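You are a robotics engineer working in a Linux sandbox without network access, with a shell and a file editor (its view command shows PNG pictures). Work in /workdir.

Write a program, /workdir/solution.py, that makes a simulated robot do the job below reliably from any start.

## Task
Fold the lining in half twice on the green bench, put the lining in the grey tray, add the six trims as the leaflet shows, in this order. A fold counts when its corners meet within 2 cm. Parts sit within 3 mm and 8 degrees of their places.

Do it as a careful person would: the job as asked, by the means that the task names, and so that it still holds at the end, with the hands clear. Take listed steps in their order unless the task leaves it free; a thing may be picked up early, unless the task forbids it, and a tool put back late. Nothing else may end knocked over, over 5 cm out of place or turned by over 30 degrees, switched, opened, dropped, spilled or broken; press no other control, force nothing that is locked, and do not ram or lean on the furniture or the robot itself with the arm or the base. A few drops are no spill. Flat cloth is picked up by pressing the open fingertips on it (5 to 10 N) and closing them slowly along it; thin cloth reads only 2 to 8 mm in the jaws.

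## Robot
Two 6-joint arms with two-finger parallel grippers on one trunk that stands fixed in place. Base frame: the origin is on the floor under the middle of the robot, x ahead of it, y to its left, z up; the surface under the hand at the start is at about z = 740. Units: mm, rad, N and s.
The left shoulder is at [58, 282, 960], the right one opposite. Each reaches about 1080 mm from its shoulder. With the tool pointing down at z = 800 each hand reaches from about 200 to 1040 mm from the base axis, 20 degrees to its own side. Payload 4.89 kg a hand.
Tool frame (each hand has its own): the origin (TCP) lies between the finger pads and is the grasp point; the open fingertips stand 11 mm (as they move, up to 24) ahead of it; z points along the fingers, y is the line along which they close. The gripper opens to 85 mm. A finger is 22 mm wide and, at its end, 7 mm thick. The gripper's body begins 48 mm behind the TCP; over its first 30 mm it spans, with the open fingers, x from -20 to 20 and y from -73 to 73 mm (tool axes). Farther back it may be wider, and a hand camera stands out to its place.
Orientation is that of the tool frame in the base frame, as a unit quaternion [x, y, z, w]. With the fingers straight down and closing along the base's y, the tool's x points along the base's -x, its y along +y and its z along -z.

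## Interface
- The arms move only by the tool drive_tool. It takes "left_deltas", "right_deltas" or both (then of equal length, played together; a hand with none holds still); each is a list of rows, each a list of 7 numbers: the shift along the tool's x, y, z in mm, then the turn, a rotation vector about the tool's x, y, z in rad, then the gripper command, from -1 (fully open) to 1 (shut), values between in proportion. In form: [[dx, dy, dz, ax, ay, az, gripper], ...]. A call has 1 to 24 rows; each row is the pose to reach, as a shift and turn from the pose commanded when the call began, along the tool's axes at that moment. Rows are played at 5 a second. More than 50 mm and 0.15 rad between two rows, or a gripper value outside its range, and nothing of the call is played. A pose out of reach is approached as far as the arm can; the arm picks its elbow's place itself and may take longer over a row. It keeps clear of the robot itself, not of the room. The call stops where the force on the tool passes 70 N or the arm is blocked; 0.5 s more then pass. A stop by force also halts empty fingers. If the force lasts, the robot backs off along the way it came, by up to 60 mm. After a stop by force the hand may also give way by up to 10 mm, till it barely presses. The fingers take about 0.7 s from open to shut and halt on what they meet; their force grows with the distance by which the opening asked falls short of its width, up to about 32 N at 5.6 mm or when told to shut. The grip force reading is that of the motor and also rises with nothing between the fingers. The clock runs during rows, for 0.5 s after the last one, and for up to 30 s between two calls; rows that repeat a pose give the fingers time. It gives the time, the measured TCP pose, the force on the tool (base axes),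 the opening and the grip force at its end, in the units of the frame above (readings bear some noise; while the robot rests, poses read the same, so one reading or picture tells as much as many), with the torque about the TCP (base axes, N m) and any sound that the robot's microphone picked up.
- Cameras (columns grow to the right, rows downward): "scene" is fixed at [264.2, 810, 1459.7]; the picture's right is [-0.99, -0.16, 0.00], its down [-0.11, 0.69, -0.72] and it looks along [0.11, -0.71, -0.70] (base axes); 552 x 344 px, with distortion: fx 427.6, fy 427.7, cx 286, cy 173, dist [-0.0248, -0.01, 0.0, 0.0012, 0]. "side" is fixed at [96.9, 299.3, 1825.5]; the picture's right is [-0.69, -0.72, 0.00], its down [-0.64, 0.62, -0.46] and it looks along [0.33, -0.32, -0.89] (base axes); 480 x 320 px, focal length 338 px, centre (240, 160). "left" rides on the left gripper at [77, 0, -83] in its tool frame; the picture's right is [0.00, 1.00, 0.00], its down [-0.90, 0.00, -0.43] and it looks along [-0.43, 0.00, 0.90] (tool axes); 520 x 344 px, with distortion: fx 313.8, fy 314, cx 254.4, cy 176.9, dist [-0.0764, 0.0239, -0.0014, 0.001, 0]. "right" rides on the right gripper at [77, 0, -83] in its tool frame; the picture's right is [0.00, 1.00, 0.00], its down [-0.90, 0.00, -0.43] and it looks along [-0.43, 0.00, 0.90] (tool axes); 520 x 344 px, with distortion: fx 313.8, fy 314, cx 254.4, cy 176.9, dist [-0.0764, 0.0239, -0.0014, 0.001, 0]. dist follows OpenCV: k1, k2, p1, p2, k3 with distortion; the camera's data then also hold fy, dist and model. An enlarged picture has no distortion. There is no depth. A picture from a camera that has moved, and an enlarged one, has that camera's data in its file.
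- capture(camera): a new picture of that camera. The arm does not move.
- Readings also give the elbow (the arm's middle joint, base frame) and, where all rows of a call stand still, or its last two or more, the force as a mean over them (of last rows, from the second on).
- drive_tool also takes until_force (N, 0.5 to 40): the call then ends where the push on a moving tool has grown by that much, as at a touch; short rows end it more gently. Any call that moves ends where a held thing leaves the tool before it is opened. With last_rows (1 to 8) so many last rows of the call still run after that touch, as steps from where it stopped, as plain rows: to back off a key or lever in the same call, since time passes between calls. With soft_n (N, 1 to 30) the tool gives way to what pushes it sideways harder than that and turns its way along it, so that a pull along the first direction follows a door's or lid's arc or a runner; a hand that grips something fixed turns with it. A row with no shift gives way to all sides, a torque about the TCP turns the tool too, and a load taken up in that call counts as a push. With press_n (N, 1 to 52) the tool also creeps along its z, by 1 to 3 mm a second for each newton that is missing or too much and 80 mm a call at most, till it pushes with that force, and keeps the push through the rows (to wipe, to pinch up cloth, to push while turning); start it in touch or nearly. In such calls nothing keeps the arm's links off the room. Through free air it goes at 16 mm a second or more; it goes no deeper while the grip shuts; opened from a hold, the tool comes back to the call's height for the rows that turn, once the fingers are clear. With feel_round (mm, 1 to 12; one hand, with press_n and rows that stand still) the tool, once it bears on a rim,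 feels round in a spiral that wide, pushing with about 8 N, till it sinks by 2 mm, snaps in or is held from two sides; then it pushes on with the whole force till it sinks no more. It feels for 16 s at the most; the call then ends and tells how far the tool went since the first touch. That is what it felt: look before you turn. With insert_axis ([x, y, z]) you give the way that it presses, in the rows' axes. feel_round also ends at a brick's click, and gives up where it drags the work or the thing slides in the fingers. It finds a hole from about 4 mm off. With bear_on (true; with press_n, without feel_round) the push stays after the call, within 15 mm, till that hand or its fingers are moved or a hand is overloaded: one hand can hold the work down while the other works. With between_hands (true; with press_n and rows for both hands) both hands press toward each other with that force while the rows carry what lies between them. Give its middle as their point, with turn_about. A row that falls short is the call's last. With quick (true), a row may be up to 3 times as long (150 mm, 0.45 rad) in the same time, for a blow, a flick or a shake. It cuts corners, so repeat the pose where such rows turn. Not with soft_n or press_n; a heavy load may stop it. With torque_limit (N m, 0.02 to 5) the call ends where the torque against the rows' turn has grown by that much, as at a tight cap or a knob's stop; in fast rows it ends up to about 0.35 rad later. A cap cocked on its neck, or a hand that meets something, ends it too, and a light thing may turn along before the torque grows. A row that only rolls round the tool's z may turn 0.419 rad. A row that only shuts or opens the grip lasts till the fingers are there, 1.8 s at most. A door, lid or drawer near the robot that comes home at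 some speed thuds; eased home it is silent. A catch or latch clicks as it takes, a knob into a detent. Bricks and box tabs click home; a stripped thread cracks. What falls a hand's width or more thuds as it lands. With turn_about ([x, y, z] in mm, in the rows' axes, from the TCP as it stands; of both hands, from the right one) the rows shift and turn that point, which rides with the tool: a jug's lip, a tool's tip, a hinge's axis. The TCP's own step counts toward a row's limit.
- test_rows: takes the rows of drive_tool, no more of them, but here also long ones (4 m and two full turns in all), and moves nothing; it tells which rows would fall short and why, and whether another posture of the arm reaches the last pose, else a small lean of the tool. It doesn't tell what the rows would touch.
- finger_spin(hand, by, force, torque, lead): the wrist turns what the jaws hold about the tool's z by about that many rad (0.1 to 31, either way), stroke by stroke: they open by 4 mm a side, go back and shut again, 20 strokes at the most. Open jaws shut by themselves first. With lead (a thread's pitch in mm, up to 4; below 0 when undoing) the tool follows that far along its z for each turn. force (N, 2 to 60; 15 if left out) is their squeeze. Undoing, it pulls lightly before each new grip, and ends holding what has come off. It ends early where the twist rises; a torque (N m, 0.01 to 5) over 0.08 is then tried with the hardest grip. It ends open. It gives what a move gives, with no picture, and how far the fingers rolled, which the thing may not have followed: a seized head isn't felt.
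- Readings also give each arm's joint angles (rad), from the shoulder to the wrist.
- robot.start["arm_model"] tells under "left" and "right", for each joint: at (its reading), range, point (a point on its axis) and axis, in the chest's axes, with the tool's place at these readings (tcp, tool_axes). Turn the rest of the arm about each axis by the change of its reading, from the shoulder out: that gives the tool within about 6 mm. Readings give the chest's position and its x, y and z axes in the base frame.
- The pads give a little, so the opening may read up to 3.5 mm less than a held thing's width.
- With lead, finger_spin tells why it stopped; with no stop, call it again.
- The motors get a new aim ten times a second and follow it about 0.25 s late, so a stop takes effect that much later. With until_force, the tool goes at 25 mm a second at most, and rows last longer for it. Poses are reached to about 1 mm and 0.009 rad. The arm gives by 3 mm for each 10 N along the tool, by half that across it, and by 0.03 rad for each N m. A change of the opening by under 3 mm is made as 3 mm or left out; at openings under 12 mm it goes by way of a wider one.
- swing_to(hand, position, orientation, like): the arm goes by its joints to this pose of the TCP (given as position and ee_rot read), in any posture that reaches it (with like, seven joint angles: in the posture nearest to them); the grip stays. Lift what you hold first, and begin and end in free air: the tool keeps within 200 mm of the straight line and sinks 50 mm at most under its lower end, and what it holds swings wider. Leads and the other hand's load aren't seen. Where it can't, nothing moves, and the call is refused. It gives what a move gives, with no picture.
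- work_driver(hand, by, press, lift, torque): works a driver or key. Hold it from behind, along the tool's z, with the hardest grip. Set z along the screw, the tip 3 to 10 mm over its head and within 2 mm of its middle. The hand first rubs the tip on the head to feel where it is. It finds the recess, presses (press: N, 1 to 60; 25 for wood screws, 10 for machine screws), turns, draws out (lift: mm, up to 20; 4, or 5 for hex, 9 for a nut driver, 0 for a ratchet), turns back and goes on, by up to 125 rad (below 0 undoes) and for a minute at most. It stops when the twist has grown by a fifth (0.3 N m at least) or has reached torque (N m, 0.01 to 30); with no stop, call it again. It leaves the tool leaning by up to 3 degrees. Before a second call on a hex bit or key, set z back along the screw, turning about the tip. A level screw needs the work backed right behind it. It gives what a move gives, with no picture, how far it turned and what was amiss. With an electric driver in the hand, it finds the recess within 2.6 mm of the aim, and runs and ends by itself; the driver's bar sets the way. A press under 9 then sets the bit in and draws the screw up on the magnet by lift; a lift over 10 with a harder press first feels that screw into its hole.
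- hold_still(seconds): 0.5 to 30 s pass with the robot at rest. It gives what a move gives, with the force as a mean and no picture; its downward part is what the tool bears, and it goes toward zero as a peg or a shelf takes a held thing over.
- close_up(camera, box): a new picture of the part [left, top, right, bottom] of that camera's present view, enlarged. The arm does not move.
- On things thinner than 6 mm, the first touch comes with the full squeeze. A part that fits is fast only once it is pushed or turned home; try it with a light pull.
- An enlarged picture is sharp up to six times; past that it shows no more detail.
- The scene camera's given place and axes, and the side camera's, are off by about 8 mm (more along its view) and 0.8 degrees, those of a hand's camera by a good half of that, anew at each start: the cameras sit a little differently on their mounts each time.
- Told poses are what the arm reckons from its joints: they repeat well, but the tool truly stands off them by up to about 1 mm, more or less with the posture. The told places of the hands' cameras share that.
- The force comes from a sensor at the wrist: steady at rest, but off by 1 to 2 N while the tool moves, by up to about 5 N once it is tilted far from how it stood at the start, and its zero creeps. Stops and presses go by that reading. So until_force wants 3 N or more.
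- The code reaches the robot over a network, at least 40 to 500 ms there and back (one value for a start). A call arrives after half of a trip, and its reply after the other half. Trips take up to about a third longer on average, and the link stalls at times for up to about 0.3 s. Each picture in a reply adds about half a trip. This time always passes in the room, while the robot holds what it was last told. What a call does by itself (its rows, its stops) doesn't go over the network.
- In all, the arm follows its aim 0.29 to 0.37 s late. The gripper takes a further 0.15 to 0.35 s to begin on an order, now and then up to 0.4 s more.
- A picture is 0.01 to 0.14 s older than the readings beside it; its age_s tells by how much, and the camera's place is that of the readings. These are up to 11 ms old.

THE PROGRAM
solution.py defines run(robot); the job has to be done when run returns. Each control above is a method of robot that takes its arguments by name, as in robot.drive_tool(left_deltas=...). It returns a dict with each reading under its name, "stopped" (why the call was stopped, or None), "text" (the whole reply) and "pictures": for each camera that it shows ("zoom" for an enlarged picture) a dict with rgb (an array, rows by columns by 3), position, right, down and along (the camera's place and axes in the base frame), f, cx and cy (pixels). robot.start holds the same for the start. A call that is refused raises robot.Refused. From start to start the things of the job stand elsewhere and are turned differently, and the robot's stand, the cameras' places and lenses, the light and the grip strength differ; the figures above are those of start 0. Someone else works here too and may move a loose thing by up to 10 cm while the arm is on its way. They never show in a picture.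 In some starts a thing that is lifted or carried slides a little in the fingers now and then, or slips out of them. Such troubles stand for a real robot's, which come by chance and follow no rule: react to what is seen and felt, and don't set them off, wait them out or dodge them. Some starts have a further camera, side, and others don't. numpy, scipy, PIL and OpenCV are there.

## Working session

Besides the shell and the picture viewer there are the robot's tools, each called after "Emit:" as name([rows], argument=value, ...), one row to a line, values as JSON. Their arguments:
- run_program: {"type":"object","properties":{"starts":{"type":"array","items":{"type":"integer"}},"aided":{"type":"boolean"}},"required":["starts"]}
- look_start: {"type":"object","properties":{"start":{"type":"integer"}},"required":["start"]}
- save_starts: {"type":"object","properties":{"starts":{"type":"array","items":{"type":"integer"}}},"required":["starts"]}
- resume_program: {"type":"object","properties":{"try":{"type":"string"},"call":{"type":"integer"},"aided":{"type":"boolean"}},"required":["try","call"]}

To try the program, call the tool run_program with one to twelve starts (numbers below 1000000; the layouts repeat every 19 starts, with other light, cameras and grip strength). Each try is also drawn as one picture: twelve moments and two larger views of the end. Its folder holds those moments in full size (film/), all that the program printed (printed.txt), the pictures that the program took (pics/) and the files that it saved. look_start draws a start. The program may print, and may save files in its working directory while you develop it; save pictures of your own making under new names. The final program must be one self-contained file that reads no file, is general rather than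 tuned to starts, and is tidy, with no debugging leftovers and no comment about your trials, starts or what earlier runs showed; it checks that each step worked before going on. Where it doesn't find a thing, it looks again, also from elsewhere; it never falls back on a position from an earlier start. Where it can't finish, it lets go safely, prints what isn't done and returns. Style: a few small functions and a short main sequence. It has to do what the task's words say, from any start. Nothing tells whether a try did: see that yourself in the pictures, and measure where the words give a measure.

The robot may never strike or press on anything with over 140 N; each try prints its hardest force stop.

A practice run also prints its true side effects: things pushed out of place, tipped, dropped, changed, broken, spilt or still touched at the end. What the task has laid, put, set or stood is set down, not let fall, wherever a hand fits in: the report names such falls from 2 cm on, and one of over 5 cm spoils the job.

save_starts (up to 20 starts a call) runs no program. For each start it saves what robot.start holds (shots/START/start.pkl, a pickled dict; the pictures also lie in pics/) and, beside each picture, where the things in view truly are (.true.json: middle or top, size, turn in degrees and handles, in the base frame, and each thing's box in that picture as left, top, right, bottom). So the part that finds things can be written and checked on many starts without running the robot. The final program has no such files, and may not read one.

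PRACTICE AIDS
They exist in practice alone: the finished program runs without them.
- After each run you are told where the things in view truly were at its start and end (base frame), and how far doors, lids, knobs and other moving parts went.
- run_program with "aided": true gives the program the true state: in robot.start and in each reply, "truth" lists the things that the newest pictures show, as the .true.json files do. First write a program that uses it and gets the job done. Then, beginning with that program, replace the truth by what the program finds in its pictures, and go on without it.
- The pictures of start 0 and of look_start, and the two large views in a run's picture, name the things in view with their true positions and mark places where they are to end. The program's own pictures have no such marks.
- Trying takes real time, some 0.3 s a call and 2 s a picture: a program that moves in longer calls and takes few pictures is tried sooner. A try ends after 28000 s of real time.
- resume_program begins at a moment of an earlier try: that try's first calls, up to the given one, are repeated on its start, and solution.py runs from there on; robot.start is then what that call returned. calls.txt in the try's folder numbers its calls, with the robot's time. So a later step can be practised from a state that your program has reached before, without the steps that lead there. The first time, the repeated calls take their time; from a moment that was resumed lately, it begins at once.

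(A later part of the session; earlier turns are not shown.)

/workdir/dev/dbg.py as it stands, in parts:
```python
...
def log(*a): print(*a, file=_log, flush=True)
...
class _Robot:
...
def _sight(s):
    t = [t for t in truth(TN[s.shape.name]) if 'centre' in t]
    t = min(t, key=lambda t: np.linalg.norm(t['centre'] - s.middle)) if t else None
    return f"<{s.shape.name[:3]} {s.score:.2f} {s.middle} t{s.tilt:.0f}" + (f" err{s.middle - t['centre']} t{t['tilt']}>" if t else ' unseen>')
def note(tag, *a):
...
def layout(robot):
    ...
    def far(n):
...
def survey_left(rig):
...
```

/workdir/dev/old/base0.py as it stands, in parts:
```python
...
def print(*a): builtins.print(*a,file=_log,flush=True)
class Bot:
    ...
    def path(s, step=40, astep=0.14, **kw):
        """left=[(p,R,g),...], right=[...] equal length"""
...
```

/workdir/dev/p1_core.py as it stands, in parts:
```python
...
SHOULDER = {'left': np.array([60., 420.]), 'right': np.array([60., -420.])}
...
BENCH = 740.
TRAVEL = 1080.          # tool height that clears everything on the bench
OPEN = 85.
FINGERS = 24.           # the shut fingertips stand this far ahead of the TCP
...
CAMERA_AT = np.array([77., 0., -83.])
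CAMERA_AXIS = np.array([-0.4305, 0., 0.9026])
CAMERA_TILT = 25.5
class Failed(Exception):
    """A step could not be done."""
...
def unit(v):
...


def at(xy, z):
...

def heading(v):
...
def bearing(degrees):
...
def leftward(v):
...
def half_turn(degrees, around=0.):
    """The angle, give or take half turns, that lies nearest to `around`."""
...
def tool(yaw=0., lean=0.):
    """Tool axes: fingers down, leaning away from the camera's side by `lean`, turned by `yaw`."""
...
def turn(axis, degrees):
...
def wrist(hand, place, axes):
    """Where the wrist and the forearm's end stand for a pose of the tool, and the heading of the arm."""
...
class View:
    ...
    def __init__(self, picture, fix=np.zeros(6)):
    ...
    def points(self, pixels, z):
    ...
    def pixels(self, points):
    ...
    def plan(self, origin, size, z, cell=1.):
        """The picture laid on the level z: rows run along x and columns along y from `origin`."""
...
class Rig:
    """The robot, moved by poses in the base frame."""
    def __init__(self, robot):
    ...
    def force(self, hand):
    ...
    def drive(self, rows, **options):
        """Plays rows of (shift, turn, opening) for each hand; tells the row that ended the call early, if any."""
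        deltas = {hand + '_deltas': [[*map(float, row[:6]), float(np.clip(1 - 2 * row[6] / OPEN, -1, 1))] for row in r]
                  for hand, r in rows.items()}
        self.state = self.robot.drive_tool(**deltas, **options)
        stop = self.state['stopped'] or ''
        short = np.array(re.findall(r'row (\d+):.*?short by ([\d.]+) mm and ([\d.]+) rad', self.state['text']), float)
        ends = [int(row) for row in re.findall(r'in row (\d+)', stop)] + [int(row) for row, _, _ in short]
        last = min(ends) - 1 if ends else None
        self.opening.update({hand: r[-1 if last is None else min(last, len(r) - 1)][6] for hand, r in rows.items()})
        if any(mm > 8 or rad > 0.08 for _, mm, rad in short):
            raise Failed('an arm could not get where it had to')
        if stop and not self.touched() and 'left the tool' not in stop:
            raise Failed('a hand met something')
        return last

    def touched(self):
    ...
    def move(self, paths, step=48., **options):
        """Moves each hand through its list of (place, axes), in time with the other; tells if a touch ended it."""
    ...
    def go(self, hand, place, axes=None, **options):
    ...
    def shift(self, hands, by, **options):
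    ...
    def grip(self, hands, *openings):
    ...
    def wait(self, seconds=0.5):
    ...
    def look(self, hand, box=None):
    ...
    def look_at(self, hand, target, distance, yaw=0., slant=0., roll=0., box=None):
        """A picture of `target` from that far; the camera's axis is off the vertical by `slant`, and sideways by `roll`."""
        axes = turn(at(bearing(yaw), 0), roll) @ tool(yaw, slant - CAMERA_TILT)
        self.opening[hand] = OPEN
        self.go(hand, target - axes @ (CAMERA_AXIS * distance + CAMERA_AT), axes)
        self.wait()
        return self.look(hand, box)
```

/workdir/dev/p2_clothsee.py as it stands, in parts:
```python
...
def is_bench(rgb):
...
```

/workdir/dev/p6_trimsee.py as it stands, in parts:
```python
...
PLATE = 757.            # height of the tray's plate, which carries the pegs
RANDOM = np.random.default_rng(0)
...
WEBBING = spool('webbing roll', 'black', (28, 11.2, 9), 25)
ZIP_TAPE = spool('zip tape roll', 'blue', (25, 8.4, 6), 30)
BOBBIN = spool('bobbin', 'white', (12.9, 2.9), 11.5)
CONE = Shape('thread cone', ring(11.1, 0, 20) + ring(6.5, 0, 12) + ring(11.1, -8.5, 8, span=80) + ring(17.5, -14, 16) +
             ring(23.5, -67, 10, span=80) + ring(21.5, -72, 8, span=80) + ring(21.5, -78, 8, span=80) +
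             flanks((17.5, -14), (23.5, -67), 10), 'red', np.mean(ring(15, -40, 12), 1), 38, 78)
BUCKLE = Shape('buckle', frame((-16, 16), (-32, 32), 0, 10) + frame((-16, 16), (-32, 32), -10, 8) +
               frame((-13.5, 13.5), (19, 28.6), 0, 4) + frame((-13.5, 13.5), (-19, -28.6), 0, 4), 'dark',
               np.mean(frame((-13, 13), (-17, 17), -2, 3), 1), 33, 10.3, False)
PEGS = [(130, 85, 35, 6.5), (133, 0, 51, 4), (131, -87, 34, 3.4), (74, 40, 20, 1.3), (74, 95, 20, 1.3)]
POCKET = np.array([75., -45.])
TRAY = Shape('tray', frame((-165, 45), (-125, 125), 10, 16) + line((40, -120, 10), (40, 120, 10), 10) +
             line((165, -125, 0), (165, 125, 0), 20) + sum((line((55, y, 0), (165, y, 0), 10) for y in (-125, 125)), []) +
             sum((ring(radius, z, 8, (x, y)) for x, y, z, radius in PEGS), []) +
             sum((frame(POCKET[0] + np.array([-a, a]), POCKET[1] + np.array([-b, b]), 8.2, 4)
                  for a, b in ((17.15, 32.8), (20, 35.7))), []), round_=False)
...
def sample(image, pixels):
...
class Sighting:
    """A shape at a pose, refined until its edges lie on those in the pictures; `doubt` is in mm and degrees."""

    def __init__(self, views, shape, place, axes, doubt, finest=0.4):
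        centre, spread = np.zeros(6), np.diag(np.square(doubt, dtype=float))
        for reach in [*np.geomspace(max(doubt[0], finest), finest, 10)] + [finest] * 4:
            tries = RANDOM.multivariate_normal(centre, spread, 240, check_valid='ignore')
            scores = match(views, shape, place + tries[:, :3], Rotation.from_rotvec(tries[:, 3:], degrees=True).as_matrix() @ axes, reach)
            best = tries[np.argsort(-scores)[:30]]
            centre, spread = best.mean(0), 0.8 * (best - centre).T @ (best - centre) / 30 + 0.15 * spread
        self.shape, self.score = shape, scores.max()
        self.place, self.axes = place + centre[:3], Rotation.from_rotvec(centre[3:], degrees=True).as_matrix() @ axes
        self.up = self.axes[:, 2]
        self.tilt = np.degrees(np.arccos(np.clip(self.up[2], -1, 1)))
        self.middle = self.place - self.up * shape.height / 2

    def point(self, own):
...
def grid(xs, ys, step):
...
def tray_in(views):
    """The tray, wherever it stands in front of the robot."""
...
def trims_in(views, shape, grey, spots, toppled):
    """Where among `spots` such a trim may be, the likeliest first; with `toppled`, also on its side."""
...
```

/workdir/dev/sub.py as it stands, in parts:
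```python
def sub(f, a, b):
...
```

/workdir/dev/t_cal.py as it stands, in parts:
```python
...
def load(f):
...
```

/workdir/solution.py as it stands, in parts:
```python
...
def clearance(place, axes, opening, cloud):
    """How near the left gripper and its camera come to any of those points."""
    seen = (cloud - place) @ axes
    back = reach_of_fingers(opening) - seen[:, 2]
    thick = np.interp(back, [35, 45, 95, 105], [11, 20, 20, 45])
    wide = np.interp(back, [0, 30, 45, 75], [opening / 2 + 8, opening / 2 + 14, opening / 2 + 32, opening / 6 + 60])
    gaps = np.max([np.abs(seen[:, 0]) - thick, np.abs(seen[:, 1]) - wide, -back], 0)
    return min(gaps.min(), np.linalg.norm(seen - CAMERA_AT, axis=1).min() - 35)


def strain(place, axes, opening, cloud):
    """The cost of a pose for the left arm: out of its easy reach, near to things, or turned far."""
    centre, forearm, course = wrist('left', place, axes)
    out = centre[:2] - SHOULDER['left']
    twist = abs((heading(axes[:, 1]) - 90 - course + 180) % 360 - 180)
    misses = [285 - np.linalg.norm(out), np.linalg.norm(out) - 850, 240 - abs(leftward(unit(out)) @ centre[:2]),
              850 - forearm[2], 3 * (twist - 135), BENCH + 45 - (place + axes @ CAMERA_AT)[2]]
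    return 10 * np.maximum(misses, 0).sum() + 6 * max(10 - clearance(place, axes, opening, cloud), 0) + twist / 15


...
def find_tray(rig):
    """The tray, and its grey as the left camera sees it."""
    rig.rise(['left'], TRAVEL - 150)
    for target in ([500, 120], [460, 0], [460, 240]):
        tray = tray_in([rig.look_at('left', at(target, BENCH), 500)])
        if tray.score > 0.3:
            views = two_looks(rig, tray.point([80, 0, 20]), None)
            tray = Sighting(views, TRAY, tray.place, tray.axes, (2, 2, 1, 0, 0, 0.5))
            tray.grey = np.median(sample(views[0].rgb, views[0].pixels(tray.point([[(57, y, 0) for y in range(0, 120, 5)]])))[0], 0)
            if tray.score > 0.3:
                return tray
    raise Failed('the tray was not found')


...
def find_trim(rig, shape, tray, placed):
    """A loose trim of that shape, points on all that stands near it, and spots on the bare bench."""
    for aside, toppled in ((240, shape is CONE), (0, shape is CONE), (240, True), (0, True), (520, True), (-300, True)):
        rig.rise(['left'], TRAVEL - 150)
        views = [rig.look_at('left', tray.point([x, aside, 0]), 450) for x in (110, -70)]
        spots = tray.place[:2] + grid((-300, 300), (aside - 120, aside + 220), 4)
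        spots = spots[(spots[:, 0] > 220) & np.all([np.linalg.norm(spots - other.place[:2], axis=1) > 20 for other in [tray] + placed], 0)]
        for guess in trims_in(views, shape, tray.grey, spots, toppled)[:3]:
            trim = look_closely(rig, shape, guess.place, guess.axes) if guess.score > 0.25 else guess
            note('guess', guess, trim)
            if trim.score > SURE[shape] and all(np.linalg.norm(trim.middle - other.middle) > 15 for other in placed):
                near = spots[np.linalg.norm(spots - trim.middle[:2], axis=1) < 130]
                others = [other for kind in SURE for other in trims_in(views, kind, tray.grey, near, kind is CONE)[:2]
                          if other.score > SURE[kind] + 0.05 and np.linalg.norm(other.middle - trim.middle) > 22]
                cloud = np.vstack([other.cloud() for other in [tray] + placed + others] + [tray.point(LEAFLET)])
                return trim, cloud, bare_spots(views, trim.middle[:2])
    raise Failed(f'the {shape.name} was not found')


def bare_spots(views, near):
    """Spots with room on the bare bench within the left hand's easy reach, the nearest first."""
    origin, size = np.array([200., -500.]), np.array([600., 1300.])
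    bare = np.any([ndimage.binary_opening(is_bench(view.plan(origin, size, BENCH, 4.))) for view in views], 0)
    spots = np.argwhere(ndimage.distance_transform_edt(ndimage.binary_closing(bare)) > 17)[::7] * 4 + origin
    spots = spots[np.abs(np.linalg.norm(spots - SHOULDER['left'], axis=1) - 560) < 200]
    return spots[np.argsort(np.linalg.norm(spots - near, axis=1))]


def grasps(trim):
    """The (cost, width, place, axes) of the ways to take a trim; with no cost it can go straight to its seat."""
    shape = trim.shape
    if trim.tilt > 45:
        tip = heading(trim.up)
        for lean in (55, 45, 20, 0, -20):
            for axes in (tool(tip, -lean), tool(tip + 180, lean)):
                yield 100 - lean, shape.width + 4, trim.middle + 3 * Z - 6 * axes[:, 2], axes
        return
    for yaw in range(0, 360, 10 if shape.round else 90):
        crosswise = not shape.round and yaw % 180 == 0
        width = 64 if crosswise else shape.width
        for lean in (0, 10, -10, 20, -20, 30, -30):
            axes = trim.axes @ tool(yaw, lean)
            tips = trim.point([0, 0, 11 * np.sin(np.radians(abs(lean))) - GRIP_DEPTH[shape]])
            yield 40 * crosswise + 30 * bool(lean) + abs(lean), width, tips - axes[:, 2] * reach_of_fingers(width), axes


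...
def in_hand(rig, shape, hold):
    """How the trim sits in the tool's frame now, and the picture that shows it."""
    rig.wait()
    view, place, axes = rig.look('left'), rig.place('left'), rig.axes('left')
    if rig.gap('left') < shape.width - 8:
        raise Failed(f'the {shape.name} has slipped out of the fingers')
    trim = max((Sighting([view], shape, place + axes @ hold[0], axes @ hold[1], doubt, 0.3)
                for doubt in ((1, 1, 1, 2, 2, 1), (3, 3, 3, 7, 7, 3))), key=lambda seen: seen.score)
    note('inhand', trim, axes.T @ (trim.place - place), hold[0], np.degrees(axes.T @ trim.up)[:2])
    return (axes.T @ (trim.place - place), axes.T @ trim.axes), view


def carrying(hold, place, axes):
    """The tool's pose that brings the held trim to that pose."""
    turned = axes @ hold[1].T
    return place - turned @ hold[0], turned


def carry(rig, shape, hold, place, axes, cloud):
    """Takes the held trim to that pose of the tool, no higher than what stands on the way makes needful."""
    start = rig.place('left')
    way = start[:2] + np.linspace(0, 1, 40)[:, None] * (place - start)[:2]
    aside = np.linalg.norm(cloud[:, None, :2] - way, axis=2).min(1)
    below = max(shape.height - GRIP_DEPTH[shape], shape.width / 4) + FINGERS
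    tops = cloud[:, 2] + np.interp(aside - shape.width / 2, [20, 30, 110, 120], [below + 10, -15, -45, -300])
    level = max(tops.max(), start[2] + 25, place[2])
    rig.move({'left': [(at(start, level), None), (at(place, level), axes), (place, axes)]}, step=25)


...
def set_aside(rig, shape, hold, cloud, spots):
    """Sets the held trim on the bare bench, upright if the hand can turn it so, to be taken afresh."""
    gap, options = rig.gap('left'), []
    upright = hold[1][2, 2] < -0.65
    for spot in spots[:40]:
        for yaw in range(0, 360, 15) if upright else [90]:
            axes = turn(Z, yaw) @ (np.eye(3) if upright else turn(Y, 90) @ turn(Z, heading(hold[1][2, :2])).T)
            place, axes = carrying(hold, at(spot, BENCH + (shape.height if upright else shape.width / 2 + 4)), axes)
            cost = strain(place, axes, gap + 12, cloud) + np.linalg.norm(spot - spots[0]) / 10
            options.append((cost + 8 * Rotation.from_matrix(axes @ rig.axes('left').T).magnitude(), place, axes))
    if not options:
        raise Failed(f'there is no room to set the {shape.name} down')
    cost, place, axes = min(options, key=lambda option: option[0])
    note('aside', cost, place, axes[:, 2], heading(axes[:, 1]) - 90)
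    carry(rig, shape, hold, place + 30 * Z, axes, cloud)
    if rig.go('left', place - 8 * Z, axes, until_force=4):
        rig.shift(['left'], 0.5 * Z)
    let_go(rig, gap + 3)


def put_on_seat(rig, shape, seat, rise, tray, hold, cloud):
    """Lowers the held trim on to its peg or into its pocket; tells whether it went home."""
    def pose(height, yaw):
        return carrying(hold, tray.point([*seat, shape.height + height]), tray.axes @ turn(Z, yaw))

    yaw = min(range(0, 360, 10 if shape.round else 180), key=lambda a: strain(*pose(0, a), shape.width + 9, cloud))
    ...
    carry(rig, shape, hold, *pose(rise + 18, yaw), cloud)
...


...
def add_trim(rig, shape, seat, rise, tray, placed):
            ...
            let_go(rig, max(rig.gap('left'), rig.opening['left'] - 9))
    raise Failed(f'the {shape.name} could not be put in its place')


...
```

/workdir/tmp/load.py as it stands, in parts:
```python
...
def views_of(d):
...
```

```bash
cd /workdir; cp dev/p7_trims.py dev/old/p7_v1.py; cat > tmp/ed.py <<'E'
from sub import sub
sub('p1_core', '''        if stop and not self.touched() and 'left the tool' not in stop:
''', '''        if stop and not (self.touched() or 'left the tool' in stop or 'feel_round' in options):
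''')
sub('p1_core', '''        """A picture of `target` from that far; the camera's axis is off the vertical by `slant`, and sideways by `roll`."""
        axes = turn(at(bearing(yaw), 0), roll) @ tool(yaw, slant - CAMERA_TILT)
        self.opening[hand] = OPEN
        self.go(hand, target - axes @ (CAMERA_AXIS * distance + CAMERA_AT), axes)
''', '''        """A picture of `target` from that far, slanting outward by `slant` or as far as the reach needs, and sideways by `roll`."""
        for slant in np.arange(slant, slant + 41, 4):
            axes = turn(at(bearing(yaw), 0), roll) @ tool(yaw, slant - CAMERA_TILT)
            place = target - axes @ (CAMERA_AXIS * distance + CAMERA_AT)
            if np.linalg.norm(wrist(hand, place, axes)[1] - at(SHOULDER[hand], 960)) < 795:
                break
        self.opening[hand] = OPEN
        self.go(hand, place, axes)
''')
sub('p6_trimsee', "(131, -87, 34, 3.4)", "(130, -85, 34, 3.4)")
sub('p6_trimsee', "(12.9, 2.9), 11.5)", "(12.6, 2.9), 11.5)")
sub('p6_trimsee', '''    def __init__(self, views, shape, place, axes, doubt, finest=0.4):
        centre, spread = np.zeros(6), np.diag(np.square(doubt, dtype=float))
''', '''    def __init__(self, views, shape, place, axes, doubt, finest=0.3):
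        self.shape, self.place, self.axes = shape, place, axes
        self.refine(views, doubt, finest)

    def refine(self, views, doubt, finest=0.3):
        shape, place, axes = self.shape, self.place, self.axes
        centre, spread = np.zeros(6), np.diag(np.square(doubt, dtype=float))
''')
sub('p6_trimsee', "self.shape, self.score = shape, scores.max()", "self.score = scores.max()")
E
cat dev/sub.py; PYTHONPATH=dev python3 tmp/ed.py; cat > tmp/t2.py <<'E'
exec(open('/workdir/tmp/load.py').read())
for d in sorted(glob.glob('/workdir/runs/059_*'))[:8]:
    v=views_of(d.split('/')[-1]); seen={}
    for l in open(d+'/log.txt'):
        m=re.search(r' s(\d+) t\d+\] inhand <(\w+) .*> (\[.*?\]) (\[.*?\])',l)
        if m:
            seen[m[2]]=seen.get(m[2],0)+1
            if seen[m[2]]>(3 if m[2]=='buc' else 1): continue
            w=v[int(m[1])-1]
            t=[t for t in w.truth if t['name']=='grey tray' and 'centre' in t][0]; c=at(t['centre'],757); A=turn(Z,t['yaw']+90)
            seat={'web':(130,85),'thr':(133,0),'zip':(130,-85),'bob':(74,40),'buc':POCKET}[m[2]]
            o=[]
            for k in range(3):
                s=Sighting([w],TRAY,c+at(RANDOM.normal(0,1,2),0),A@turn(Z,RANDOM.normal(0,.3)),(1.5,1.5,0.5,0,0,.3))
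                o.append(f"{s.score:.2f} {s.point([*seat,0])-c-A@at(seat,0)} y{heading(s.axes[:,0]):.1f}")
            off=[round(Sighting([w],TRAY,c+at(50*bearing(a),0),A,(1.5,1.5,0.5,0,0,.3)).score,2) for a in (0,45,90,180,270)]
            print(d[-3:],m[2],t['yaw']+90,*o,[float(x) for x in off])
E
python3 tmp/t2.py | sort -k2,2 -s
```

```text
def sub(f, a, b):
    f = '/workdir/dev/' + f.replace('dev/', ''); s = open(f).read(); assert s.count(a) == 1, (f, s.count(a), a[:80]); open(f, 'w').write(s.replace(a, b))
418 bob -1.0 0.39 [-1.1  0.8 -1.1] y-0.6 0.39 [-1.1  0.8 -1.1] y-0.6 0.39 [-1.1  0.8 -1.1] y-0.6 [0.12, 0.15, 0.22, 0.17, 0.26]
419 bob 0.0 0.41 [-0.8  0.1 -0.6] y-0.2 0.41 [-0.9  0.1 -0.6] y-0.2 0.41 [-0.9  0.1 -0.6] y-0.2 [0.13, 0.1, 0.21, 0.13, 0.22]
420 bob 0.0 0.38 [ 0.4 -1.2 -0.4] y-0.5 0.38 [ 0.4 -1.3 -0.5] y-0.5 0.38 [ 0.4 -1.2 -0.4] y-0.5 [0.12, 0.13, 0.2, 0.13, 0.23]
422 bob 0.0 0.41 [-0.7 -0.7  0. ] y-0.4 0.41 [-0.6 -0.7 -0.1] y-0.4 0.41 [-0.6 -0.6 -0. ] y-0.4 [0.14, 0.09, 0.22, 0.12, 0.24]
423 bob 0.0 0.39 [-1.5 -1.3 -1.4] y-0.5 0.39 [-1.5 -1.3 -1.4] y-0.5 0.39 [-1.5 -1.3 -1.4] y-0.5 [0.18, 0.08, 0.19, 0.16, 0.23]
424 bob 0.0 0.44 [-0.3 -1.6  0.2] y-0.4 0.44 [-0.3 -1.6  0.2] y-0.4 0.44 [-0.3 -1.6  0.2] y-0.4 [0.15, 0.1, 0.18, 0.13, 0.22]
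420 buc -1.0 0.30 [ 0.2  0.3 -0.8] y-0.6 0.30 [ 0.2  0.3 -0.8] y-0.6 0.30 [ 0.2  0.3 -0.8] y-0.6 [0.09, 0.05, 0.21, 0.16, 0.18]
420 buc -1.0 0.26 [ 0.4  0.6 -0.5] y-0.4 0.26 [ 0.4  0.6 -0.5] y-0.4 0.26 [ 0.4  0.6 -0.5] y-0.5 [0.08, 0.07, 0.22, 0.14, 0.18]
420 buc -1.0 0.28 [-0.1  0.2 -1. ] y-0.6 0.26 [-0.6  0.2 -0.7] y-1.1 0.27 [-0.1  0.2 -1. ] y-0.6 [0.09, 0.07, 0.22, 0.14, 0.2]
418 thr 0.0 0.43 [-0.5  0.4 -0.5] y-0.0 0.43 [-0.5  0.4 -0.6] y-0.0 0.43 [-0.5  0.4 -0.6] y-0.0 [0.1, 0.08, 0.13, 0.2, 0.19]
419 thr 0.0 0.46 [-0.8  0.1 -0.1] y0.0 0.46 [-0.8  0.  -0.1] y0.0 0.46 [-0.8  0.1 -0.1] y0.0 [0.1, 0.06, 0.17, 0.2, 0.19]
420 thr 0.0 0.45 [ 0.7 -0.  -0.6] y0.1 0.45 [ 0.7 -0.  -0.6] y0.1 0.45 [ 0.7 -0.  -0.6] y0.0 [0.11, 0.06, 0.17, 0.21, 0.19]
421 thr 0.0 0.46 [ 0.1  0.  -0.6] y0.0 0.46 [ 0.1  0.  -0.6] y0.0 0.46 [ 0.1  0.  -0.6] y0.0 [0.12, 0.06, 0.17, 0.2, 0.19]
422 thr 0.0 0.49 [-0.2 -0.2  0. ] y0.0 0.49 [-0.2 -0.2  0. ] y0.0 0.49 [-0.2 -0.2  0.1] y0.0 [0.11, 0.06, 0.18, 0.23, 0.24]
423 thr 0.0 0.47 [-1.3 -0.9 -1.3] y0.0 0.47 [-1.3 -0.9 -1.3] y0.0 0.47 [-1.3 -0.9 -1.3] y0.0 [0.11, 0.06, 0.22, 0.22, 0.23]
424 thr 0.0 0.49 [-0.6 -0.5 -0.3] y0.1 0.49 [-0.6 -0.6 -0.3] y0.1 0.49 [-0.6 -0.6 -0.4] y0.1 [0.11, 0.07, 0.23, 0.22, 0.25]
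425 thr 0.0 0.49 [0.1 0.8 0.5] y0.0 0.49 [0.1 0.8 0.5] y0.0 0.49 [0.1 0.8 0.5] y0.0 [0.1, 0.07, 0.2, 0.22, 0.24]
418 web 0.0 0.45 [-0.1  0.4 -1. ] y-0.1 0.45 [-0.1  0.4 -1.1] y-0.1 0.45 [-0.1  0.4 -1.1] y-0.1 [0.14, 0.08, 0.14, 0.13, 0.12]
419 web 0.0 0.41 [-0.5 -0.2 -0.8] y-0.1 0.41 [-0.6 -0.  -0.5] y0.1 0.41 [-0.5 -0.2 -0.8] y-0.0 [0.11, 0.06, 0.15, 0.14, 0.15]
420 web 0.0 0.44 [ 0.6 -0.1 -0.7] y0.1 0.44 [ 0.6 -0.1 -0.7] y0.1 0.44 [ 0.6 -0.1 -0.8] y0.1 [0.1, 0.06, 0.16, 0.12, 0.15]
421 web 0.0 0.41 [ 0.3  0.1 -0.9] y0.0 0.41 [ 0.3  0.1 -0.9] y0.0 0.42 [ 0.3  0.1 -0.9] y0.0 [0.11, 0.09, 0.11, 0.39, 0.12]
422 web 0.0 0.46 [-0.4 -0.3 -0.7] y-0.0 0.46 [-0.4 -0.3 -0.7] y-0.0 0.46 [-0.4 -0.3 -0.7] y-0.0 [0.12, 0.07, 0.18, 0.12, 0.21]
423 web 0.0 0.47 [-1.3 -1.2 -1.8] y0.0 0.47 [-1.3 -1.2 -1.7] y0.1 0.47 [-1.3 -1.2 -1.8] y0.1 [0.11, 0.07, 0.18, 0.12, 0.27]
424 web 0.0 0.46 [-0.4 -0.7 -0.6] y0.0 0.46 [-0.4 -0.7 -0.6] y0.0 0.46 [-0.4 -0.7 -0.6] y0.0 [0.12, 0.07, 0.2, 0.14, 0.26]
425 web 0.0 0.48 [0.3 0.7 0.5] y-0.0 0.48 [0.3 0.7 0.5] y-0.0 0.48 [0.3 0.7 0.5] y-0.0 [0.13, 0.08, 0.16, 0.12, 0.19]
418 zip 0.0 0.36 [-0.5  0.5  0. ] y0.2 0.36 [-0.4  0.4 -1.1] y0.0 0.36 [-0.5  0.5  0. ] y0.2 [0.14, 0.08, 0.16, 0.12, 0.13]
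419 zip 0.0 0.35 [-0.6 -0.1 -0.8] y0.1 0.34 [-0.6 -0.1 -0.8] y0.1 0.34 [-0.6 -0.1 -0.8] y0.1 [0.15, 0.08, 0.16, 0.16, 0.17]
420 zip 0.0 0.42 [ 0.5 -0.6 -0.5] y-0.0 0.42 [ 0.5 -0.6 -0.5] y-0.0 0.42 [ 0.5 -0.6 -0.5] y0.0 [0.14, 0.07, 0.2, 0.2, 0.2]
421 zip 0.0 0.33 [ 3.5  0.2 -0.5] y0.3 0.33 [ 3.5 -0.1 -0.5] y-0.0 0.32 [0.5 0.1 0.2] y0.2 [0.17, 0.08, 0.15, 0.15, 0.15]
422 zip 0.0 0.38 [-0.4 -0.4 -1.5] y-0.2 0.38 [-0.4 -0.4 -1.5] y-0.2 0.38 [-0.4 -0.4 -1.5] y-0.3 [0.12, 0.07, 0.15, 0.34, 0.15]
423 zip 0.0 0.41 [-1.6 -0.7 -1.3] y0.1 0.41 [-1.6 -0.7 -1.3] y0.1 0.41 [-1.6 -0.7 -1.3] y0.1 [0.15, 0.09, 0.24, 0.19, 0.21]
424 zip 0.0 0.41 [-0.2 -0.5 -0.3] y-0.0 0.41 [-0.2 -0.5 -0.3] y0.0 0.41 [-0.2 -0.5 -0.3] y0.0 [0.15, 0.07, 0.25, 0.19, 0.2]
425 zip 0.0 0.38 [0.3 0.8 0.5] y0.1 0.38 [0.2 0.7 0.4] y-0.0 0.38 [0.2 0.7 0.5] y0.0 [0.14, 0.07, 0.21, 0.17, 0.18]Traceback (most recent call last):
  File "/workdir/tmp/ed.py", line 2, in <module>
    sub('p1_core', '''        if stop and not self.touched() and 'left the tool' not in stop:
    ~~~^^^^^^^^^^^^^^^^^^^^^^^^^^^^^^^^^^^^^^^^^^^^^^^^^^^^^^^^^^^^^^^^^^^^^^^^^^^^^^^^^^^^^^
    ''', '''        if stop and not (self.touched() or 'left the tool' in stop or 'feel_round' in options):
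    ^^^^^^^^^^^^^^^^^^^^^^^^^^^^^^^^^^^^^^^^^^^^^^^^^^^^^^^^^^^^^^^^^^^^^^^^^^^^^^^^^^^^^^^^^^^^^^^^^^^^^^^
    ''')
    ^^^^
  File "/workdir/dev/sub.py", line 2, in sub
    f = '/workdir/dev/' + f.replace('dev/', ''); s = open(f).read(); assert s.count(a) == 1, (f, s.count(a), a[:80]); open(f, 'w').write(s.replace(a, b))
                                                     ~~~~^^^
FileNotFoundError: [Errno 2] No such file or directory: '/workdir/dev/p1_core'
```

```bash
cd /workdir; sed -i "s|f.replace('dev/', '');|f.replace('dev/', '').replace('.py', '') + '.py';|" dev/sub.py; PYTHONPATH=dev python3 tmp/ed.py
cat > dev/p7_trims.py <<'E'


# ---------------------------------------------------------------- adding the trims

# In the leaflet's order: the trim, its seat on the tray, the height of the peg or pocket there.
KIT = [(shape, np.array(seat[:2], float), seat[2])
       for shape, seat in zip((WEBBING, CONE, ZIP_TAPE, BOBBIN, BOBBIN, BUCKLE), PEGS + [(*POCKET, 8)])]
GRIP_DEPTH = {WEBBING: 20, CONE: 38, ZIP_TAPE: 19, BOBBIN: 10, BUCKLE: 8.5}
SURE = {WEBBING: 0.45, CONE: 0.25, ZIP_TAPE: 0.45, BOBBIN: 0.45, BUCKLE: 0.33}
LEAFLET = np.array([(172 + 0.57 * z, y, z - 17) for z in range(0, 200, 15) for y in range(-390, 40, 15)])


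def reach_of_fingers(opening):
    return FINGERS - 13 * (opening / OPEN) ** 3


def clearance(place, axes, opening, cloud):
    """How near the left gripper and its camera come to any of those points."""
    seen = (cloud - place) @ axes
    back = reach_of_fingers(opening) - seen[:, 2]
    thick = np.interp(back, [35, 45, 95, 105], [11, 20, 20, 45])
    wide = np.interp(back, [0, 30, 45, 75], [opening / 2 + 8, opening / 2 + 14, opening / 2 + 32, opening / 6 + 60])
    gaps = np.max([np.abs(seen[:, 0]) - thick, np.abs(seen[:, 1]) - wide, -back], 0)
    return min(gaps.min(), np.linalg.norm(seen - CAMERA_AT, axis=1).min() - 35)


def strain(place, axes, opening, cloud):
    """The cost of a pose for the left arm: out of its easy reach, near to things, or turned far."""
    centre, forearm, course = wrist('left', place, axes)
    out = centre[:2] - SHOULDER['left']
    twist = abs((heading(axes[:, 1]) - 90 - course + 180) % 360 - 180)
    misses = [285 - np.linalg.norm(out), np.linalg.norm(out) - 850, 240 - abs(leftward(unit(out)) @ centre[:2]),
              850 - forearm[2], 3 * (twist - 135), BENCH + 45 - (place + axes @ CAMERA_AT)[2]]
    return 10 * np.maximum(misses, 0).sum() + 6 * max(10 - clearance(place, axes, opening, cloud), 0) + twist / 15


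def two_looks(rig, target):
    """A whole and an enlarged picture of the target from either side."""
    return zip(*[(rig.look_at('left', target, 270, roll=roll), rig.look('left', [135, 95, 375, 255])) for roll in (25, -25)])


def find_tray(rig):
    """The tray, and its grey as the left camera sees it."""
    for target in ([500, 120], [460, 0], [460, 240]):
        rig.rise(['left'], TRAVEL - 150)
        tray = tray_in([rig.look_at('left', at(target, BENCH), 500)])
        if tray.score > 0.25:
            views, _ = two_looks(rig, tray.point([80, 0, 20]))
            tray.refine(views, (2, 2, 1, 0, 0, 0.5))
            plate = views[0].pixels(tray.point([[(57, y, 0) for y in range(0, 120, 5)]]))
            tray.grey = np.median(sample(views[0].rgb, plate)[0], 0)
            if tray.score > 0.3:
                return tray
    raise Failed('the tray was not found')


def fixtures(tray, placed):
    """Points on the tray, the leaflet behind it and the trims that are in their places."""
    trims = [at(seat, shape.height) + shape.edges.mean(1) for shape, seat, _ in placed]
    return tray.point(np.vstack([TRAY.edges.mean(1), LEAFLET, *trims]))


def sighted(views, shape, place, axes):
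    return max((Sighting(views, shape, place, axes, doubt) for doubt in ((3, 3, 4, 7, 7, 4), (2, 2, 3, 4, 4, 3))),
               key=lambda trim: trim.score)


def find_trim(rig, shape, tray, placed):
    """A loose trim of that shape, points on all that stands near it, and spots on the bare bench."""
    for aside, toppled in ((240, shape is CONE), (0, shape is CONE), (240, True), (0, True), (520, True), (-300, True)):
        rig.rise(['left'], TRAVEL - 150)
        views = [rig.look_at('left', tray.point([x, aside, 0]), 450) for x in (110, -70)]
        own = grid((-300, 300), (aside - 140, aside + 220), 4)
        loose = [(own[:, 0] < 170) | (own[:, 1] > 60)] + [np.linalg.norm(own - seat, axis=1) > 22 for _, seat, _ in placed]
        spots = tray.point(np.c_[own, 0 * own[:, 0]])[np.all(loose, 0), :2]
        spots = spots[spots[:, 0] > 220]
        for guess in trims_in(views, shape, tray.grey, spots, toppled)[:3]:
            if guess.score < 0.7 * SURE[shape]:
                break
            trim = sighted(list(two_looks(rig, guess.middle))[1], shape, guess.place, guess.axes)
            note('guess', guess, trim)
            if trim.score > SURE[shape] and all(np.linalg.norm(trim.middle - tray.point([*seat, 5])) > 12 for _, seat, _ in placed):
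                near = spots[np.linalg.norm(spots - trim.middle[:2], axis=1) < 130]
                others = [other.cloud() for kind in SURE for other in trims_in(views, kind, tray.grey, near, kind is CONE)[:2]
                          if other.score > SURE[kind] + 0.05 and np.linalg.norm(other.middle - trim.middle) > 22]
                return trim, np.vstack([fixtures(tray, placed)] + others), bare_spots(views, trim.middle[:2])
    raise Failed(f'the {shape.name} was not found')


def bare_spots(views, near):
    """Spots with room on the bare bench within the left hand's easy reach, the nearest first."""
    origin, size = np.array([200., -500.]), np.array([600., 1300.])
    bare = np.any([ndimage.binary_opening(is_bench(view.plan(origin, size, BENCH, 4.))) for view in views], 0)
    spots = np.argwhere(ndimage.distance_transform_edt(ndimage.binary_closing(bare)) > 17)[::7] * 4 + origin
    spots = spots[np.abs(np.linalg.norm(spots - SHOULDER['left'], axis=1) - 560) < 200]
    return spots[np.argsort(np.linalg.norm(spots - near, axis=1))]


def outside(cloud, middle, shape):
    """The points that do not belong to a peg or pocket which holds such a trim there."""
    return cloud[np.linalg.norm(cloud[:, :2] - middle[:2], axis=1) > (10 if shape.round else 42)]


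def grasps(trim):
    """The (cost, width, place, axes) of the ways to take a trim; with no cost it can go straight to its seat."""
    shape = trim.shape
    if trim.tilt > 45:
        tip = heading(trim.up)
        for lean in (55, 45, 20, 0, -20):
            for axes in (tool(tip, -lean), tool(tip + 180, lean)):
                yield 100 - lean, shape.width + 4, trim.middle + 3 * Z - 6 * axes[:, 2], axes
        return
    for yaw in range(0, 360, 10 if shape.round else 90):
        crosswise = not shape.round and yaw % 180 == 0
        width = 64 if crosswise else shape.width
        for lean in (0, 10, -10, 20, -20, 30, -30):
            axes = trim.axes @ tool(yaw, lean)
            tips = trim.point([0, 0, 11 * np.sin(np.radians(abs(lean))) - GRIP_DEPTH[shape]])
            yield 40 * crosswise + 30 * bool(lean) + abs(lean), width, tips - axes[:, 2] * reach_of_fingers(width), axes


def pick_up(rig, trim, cloud, tried):
    """Takes the trim in the left hand; tells its pose in the tool's frame, and whether it can go straight to its seat."""
    def cost(extra, width, place, axes):
        again = sum(abs(axes[:, 1] @ closing) > 0.85 for closing in tried)
        return extra + 50 * again + 20 * abs(axes[2, 1]) + strain(place, axes, min(width + 14, OPEN), cloud)

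    shape, cloud = trim.shape, outside(cloud, trim.middle, trim.shape)
    extra, width, place, axes = min(grasps(trim), key=lambda grasp: cost(*grasp))
    note('grasp', extra, cost(extra, width, place, axes), heading(axes[:, 1]) - 90, clearance(place, axes, width + 14, cloud))
    over = place - axes[:, 2] * (GRIP_DEPTH[shape] + 25)
    rig.opening['left'] = min(width + 14, OPEN)
    rig.move({'left': [(over + 70 * Z, axes), (over, axes)]})
    again = Sighting([rig.look('left')], shape, trim.place, trim.axes, (1.5, 1.5, 1, 2, 2, 2))
    note('again', again, again.place - trim.place)
    if again.score < 0.6 * SURE[shape] or np.linalg.norm(again.place - trim.place) > 6:
        raise Failed(f'the {shape.name} has been moved')
    tried.append(axes[:, 1])
    rig.go('left', place, axes, until_force=5)
    short = np.linalg.norm(rig.place('left') - place)
    if short > GRIP_DEPTH[shape] * 0.6:
        raise Failed(f'the fingers could not get round the {shape.name}')
    if rig.touched():
        rig.shift(['left'], -1.5 * axes[:, 2])
    rig.grip(['left'], width + 6, width, width - 6, 0, 0)
    note('gripped', short, rig.gap('left'))
    if abs(rig.gap('left') + 1 - width) > 6:
        raise Failed(f'the {shape.name} is not in the fingers')
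    tried.clear()
    return (axes.T @ (trim.place - rig.place('left')) * [1, 0, 1], axes.T @ trim.axes), extra == 0 and short < 3


def in_hand(rig, view, shape, hold):
    """How the trim sits in the tool's frame: as it was taken, unless the picture shows that it has slid."""
    if rig.gap('left') < shape.width - 8:
        raise Failed(f'the {shape.name} has slipped out of the fingers')
    place, axes = rig.place('left'), rig.axes('left')
    top, turned = place + axes @ hold[0], axes @ hold[1]
    trim = max((Sighting([view], shape, top, turned, doubt) for doubt in ((1, 1, 1, 2, 2, 1), (3, 3, 3, 7, 7, 3))),
               key=lambda seen: seen.score)
    moved = np.array([trim.place - top, trim.point([0, 0, -shape.height]) - top + turned[:, 2] * shape.height])
    slid = np.linalg.norm(np.cross(moved, unit(top - view.place)), axis=1).max()
    note('inhand', trim, axes.T @ (trim.place - place), hold[0], np.degrees(axes.T @ trim.up)[:2], slid)
    if slid < 1.8 and np.linalg.norm(moved[0]) < 5:
        return hold
    pitch = np.degrees(np.cross(turned[:, 2], trim.up) @ axes[:, 1])
    return axes.T @ (trim.place - place) * [1, 0, 1], turn(Y, pitch) @ hold[1]


def carrying(hold, place, axes):
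    """The tool's pose that brings the held trim to that pose."""
    turned = axes @ hold[1].T
    return place - turned @ hold[0], turned


def carry(rig, shape, place, axes, cloud):
    """Takes the held trim to that pose of the tool, no higher than what stands on the way makes needful."""
    start = rig.place('left')
    way = start[:2] + np.linspace(0, 1, 40)[:, None] * (place - start)[:2]
    aside = np.linalg.norm(cloud[:, None, :2] - way, axis=2).min(1)
    below = max(shape.height - GRIP_DEPTH[shape], shape.width / 4) + FINGERS
    tops = cloud[:, 2] + np.interp(aside - shape.width / 2, [20, 30, 110, 120], [below + 10, -15, -45, -300])
    level = max(tops[cloud[:, 2] < PLATE + 85].max(), start[2] + 25, place[2])
    rig.move({'left': [(at(start, level), None), (at(place, level), axes), (place, axes)]}, step=25)


def let_go(rig, width):
    rig.grip(['left'], *[min(width + more, OPEN) for more in (0, 4, 9, 9, 9)])
    rig.shift(['left'], -35 * rig.axes('left')[:, 2], step=12)
    rig.shift(['left'], 50 * Z)


def give_up_hold(rig):
    """After a mishap: lowers whatever the left hand still holds until it stands, and draws the hand back."""
    with suppress(Failed):
        if rig.opening['left'] == 0 and rig.gap('left') > 6:
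            rig.go('left', at(rig.place('left'), BENCH + 20), until_force=4)
    with suppress(Failed):
        if rig.place('left')[2] < BENCH + 130:
            let_go(rig, max(rig.gap('left'), rig.opening['left'] - 9))


def set_aside(rig, shape, hold, cloud, spots):
    """Sets the held trim on the bare bench, upright if the hand can turn it so, to be taken afresh."""
    gap, options = rig.gap('left'), []
    upright = hold[1][2, 2] < -0.65
    for spot in spots[:40]:
        for yaw in range(0, 360, 15) if upright else [90]:
            axes = turn(Z, yaw) @ (np.eye(3) if upright else turn(Y, 90) @ turn(Z, heading(hold[1][2, :2])).T)
            place, axes = carrying(hold, at(spot, BENCH + (shape.height if upright else shape.width / 2 + 4)), axes)
            cost = strain(place, axes, gap + 12, cloud) + np.linalg.norm(spot - spots[0]) / 10
            options.append((cost + 8 * Rotation.from_matrix(axes @ rig.axes('left').T).magnitude(), place, axes))
    if not options:
        raise Failed(f'there is no room to set the {shape.name} down')
    cost, place, axes = min(options, key=lambda option: option[0])
    note('aside', cost, place, axes[:, 2], heading(axes[:, 1]) - 90)
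    carry(rig, shape, place + 30 * Z, axes, cloud)
    if rig.go('left', place - 8 * Z, axes, until_force=4):
        rig.shift(['left'], 0.5 * Z)
    let_go(rig, gap + 3)


def put_on_seat(rig, shape, seat, rise, tray, hold, cloud):
    """Lowers the held trim on to its peg or into its pocket; tells whether it went home."""
    def pose(height):
        return carrying(hold, tray.point([*seat, shape.height + height]), tray.axes @ turn(Z, yaw))

    def home():
        return rig.place('left')[2] < pose(3.5)[0][2]

    around, costs = outside(cloud, tray.point([*seat, 0]), shape), {}
    for yaw in range(0, 360, 10 if shape.round else 180):
        costs[yaw] = strain(*pose(0), shape.width + 11, around)
    yaw = min(costs, key=costs.get)
    note('seat', heading(pose(0)[1][:, 1]) - 90, clearance(*pose(0), shape.width + 11, around))
    carry(rig, shape, *pose(rise + 18), cloud)
    for _ in range(3):
        rig.wait()
        view = rig.look('left')
        hold = in_hand(rig, view, shape, hold)
        before = tray.point([*seat, 0])
        tray.refine([view], (0.8, 0.8, 0.2, 0, 0, 0.2))
        note('tray', tray, tray.point([*seat, 0]) - before)
        rig.go('left', *pose(rise + 4), step=10)
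        rig.go('left', *pose(-1), until_force=6)
        note('down2', rig.place('left') - pose(0)[0], rig.force('left'), rig.touched())
        for feeling in ({}, {'feel_round': 4}):
            if not home():
                rig.drive({'left': [[0] * 7] * 14}, press_n=9, **feeling)
                note('felt', feeling, rig.place('left') - pose(0)[0], rig.force('left'))
        if home() and rig.gap('left') > shape.width - 8:
            let_go(rig, shape.width + 2)
            return True
        rig.go('left', at(rig.place('left'), pose(rise + 18)[0][2]), step=10)
    return False


def seated(rig, shape, seat, tray):
    """Whether such a trim sits properly on that seat; the pictures also tell where the tray is now."""
    rig.rise(['left'], TRAVEL - 200)
    whole, enlarged = two_looks(rig, tray.point([*seat, shape.height / 2]))
    tray.refine(whole, (2, 2, 0.3, 0, 0, 0.7))
    if tray.score < 0.25:
        vars(tray).update(vars(find_tray(rig)))
        whole, enlarged = two_looks(rig, tray.point([*seat, shape.height / 2]))
    trim = sighted(enlarged, shape, tray.point([*seat, shape.height]), tray.axes)
    off = trim.place - tray.point([*seat, shape.height])
    note('seated', tray, trim, off, half_turn(heading(trim.axes[:, 0]) - heading(tray.axes[:, 0])))
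    return trim.score > 0.8 * SURE[shape] and np.linalg.norm(off[:2]) < 3 and abs(off[2]) < 2.8 and trim.tilt < 7


def add_trim(rig, tray, placed):
    """Puts the next trim after those `placed` in its place."""
    shape, seat, rise = KIT[len(placed)]
    tried, offered = [], False
    for _ in range(12):
        try:
            if offered and seated(rig, shape, seat, tray):
                return
            offered = False
            trim, cloud, spots = find_trim(rig, shape, tray, placed)
            hold, offered = pick_up(rig, trim, cloud, tried)
            if not (offered and put_on_seat(rig, shape, seat, rise, tray, hold, cloud)):
                set_aside(rig, shape, hold, cloud, spots)
        except Failed as e:
            note('failed', e)
            give_up_hold(rig)
    raise Failed(f'the {shape.name} could not be put in its place')
E
cat > dev/e51.py <<'E'
def run(robot):
    rig = Rig(robot); survey_left(rig); log('VARIANT', layout(robot))
    try:
        tray = find_tray(rig); log('tray', _sight(tray), tray.grey)
        for done in range(6):
            add_trim(rig, tray, KIT[:done]); log('RESULT', KIT[done][0].name, rig.state['clock'])
    except Failed as e: log('RESULT FAILED', e)
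    except Exception as e:
        import traceback; log('RESULT CRASH', traceback.format_exc()[-600:])
    rig.rise(['left'], TRAVEL)
_find = find_trim
def find_trim(rig, *a):
    if rig.state['clock'] > 620: raise RuntimeError('time')
    return _find(rig, *a)
E
python3 - <<'E'
import sys; sys.path.insert(0,'/workdir/dev')
from sub import sub
sub('dbg', '''f" err{s.middle - t['centre']} t{t['tilt']}>" if t''', '''f" err{s.middle - t['centre']} t{t['tilt']}" + (f" y{heading(s.axes[:, 0]):.1f}/{t['yaw'] + 90}>" if s.shape is TRAY else '>') if t''')
E
dev/mk e51
```

```text
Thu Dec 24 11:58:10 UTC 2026
checked 1462 lines DUPLICATES {'find_trim'}
```

```bash
cd /workdir; python3 - <<'E'
import sys; sys.path.insert(0,'/workdir/dev')
from sub import sub
sub('p7_trims', 'tops[cloud[:, 2] < PLATE + 85].max()', 'tops.max()')
E
dev/mk e51
```

```text
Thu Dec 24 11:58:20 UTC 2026
checked 1462 lines DUPLICATES {'find_trim'}
```

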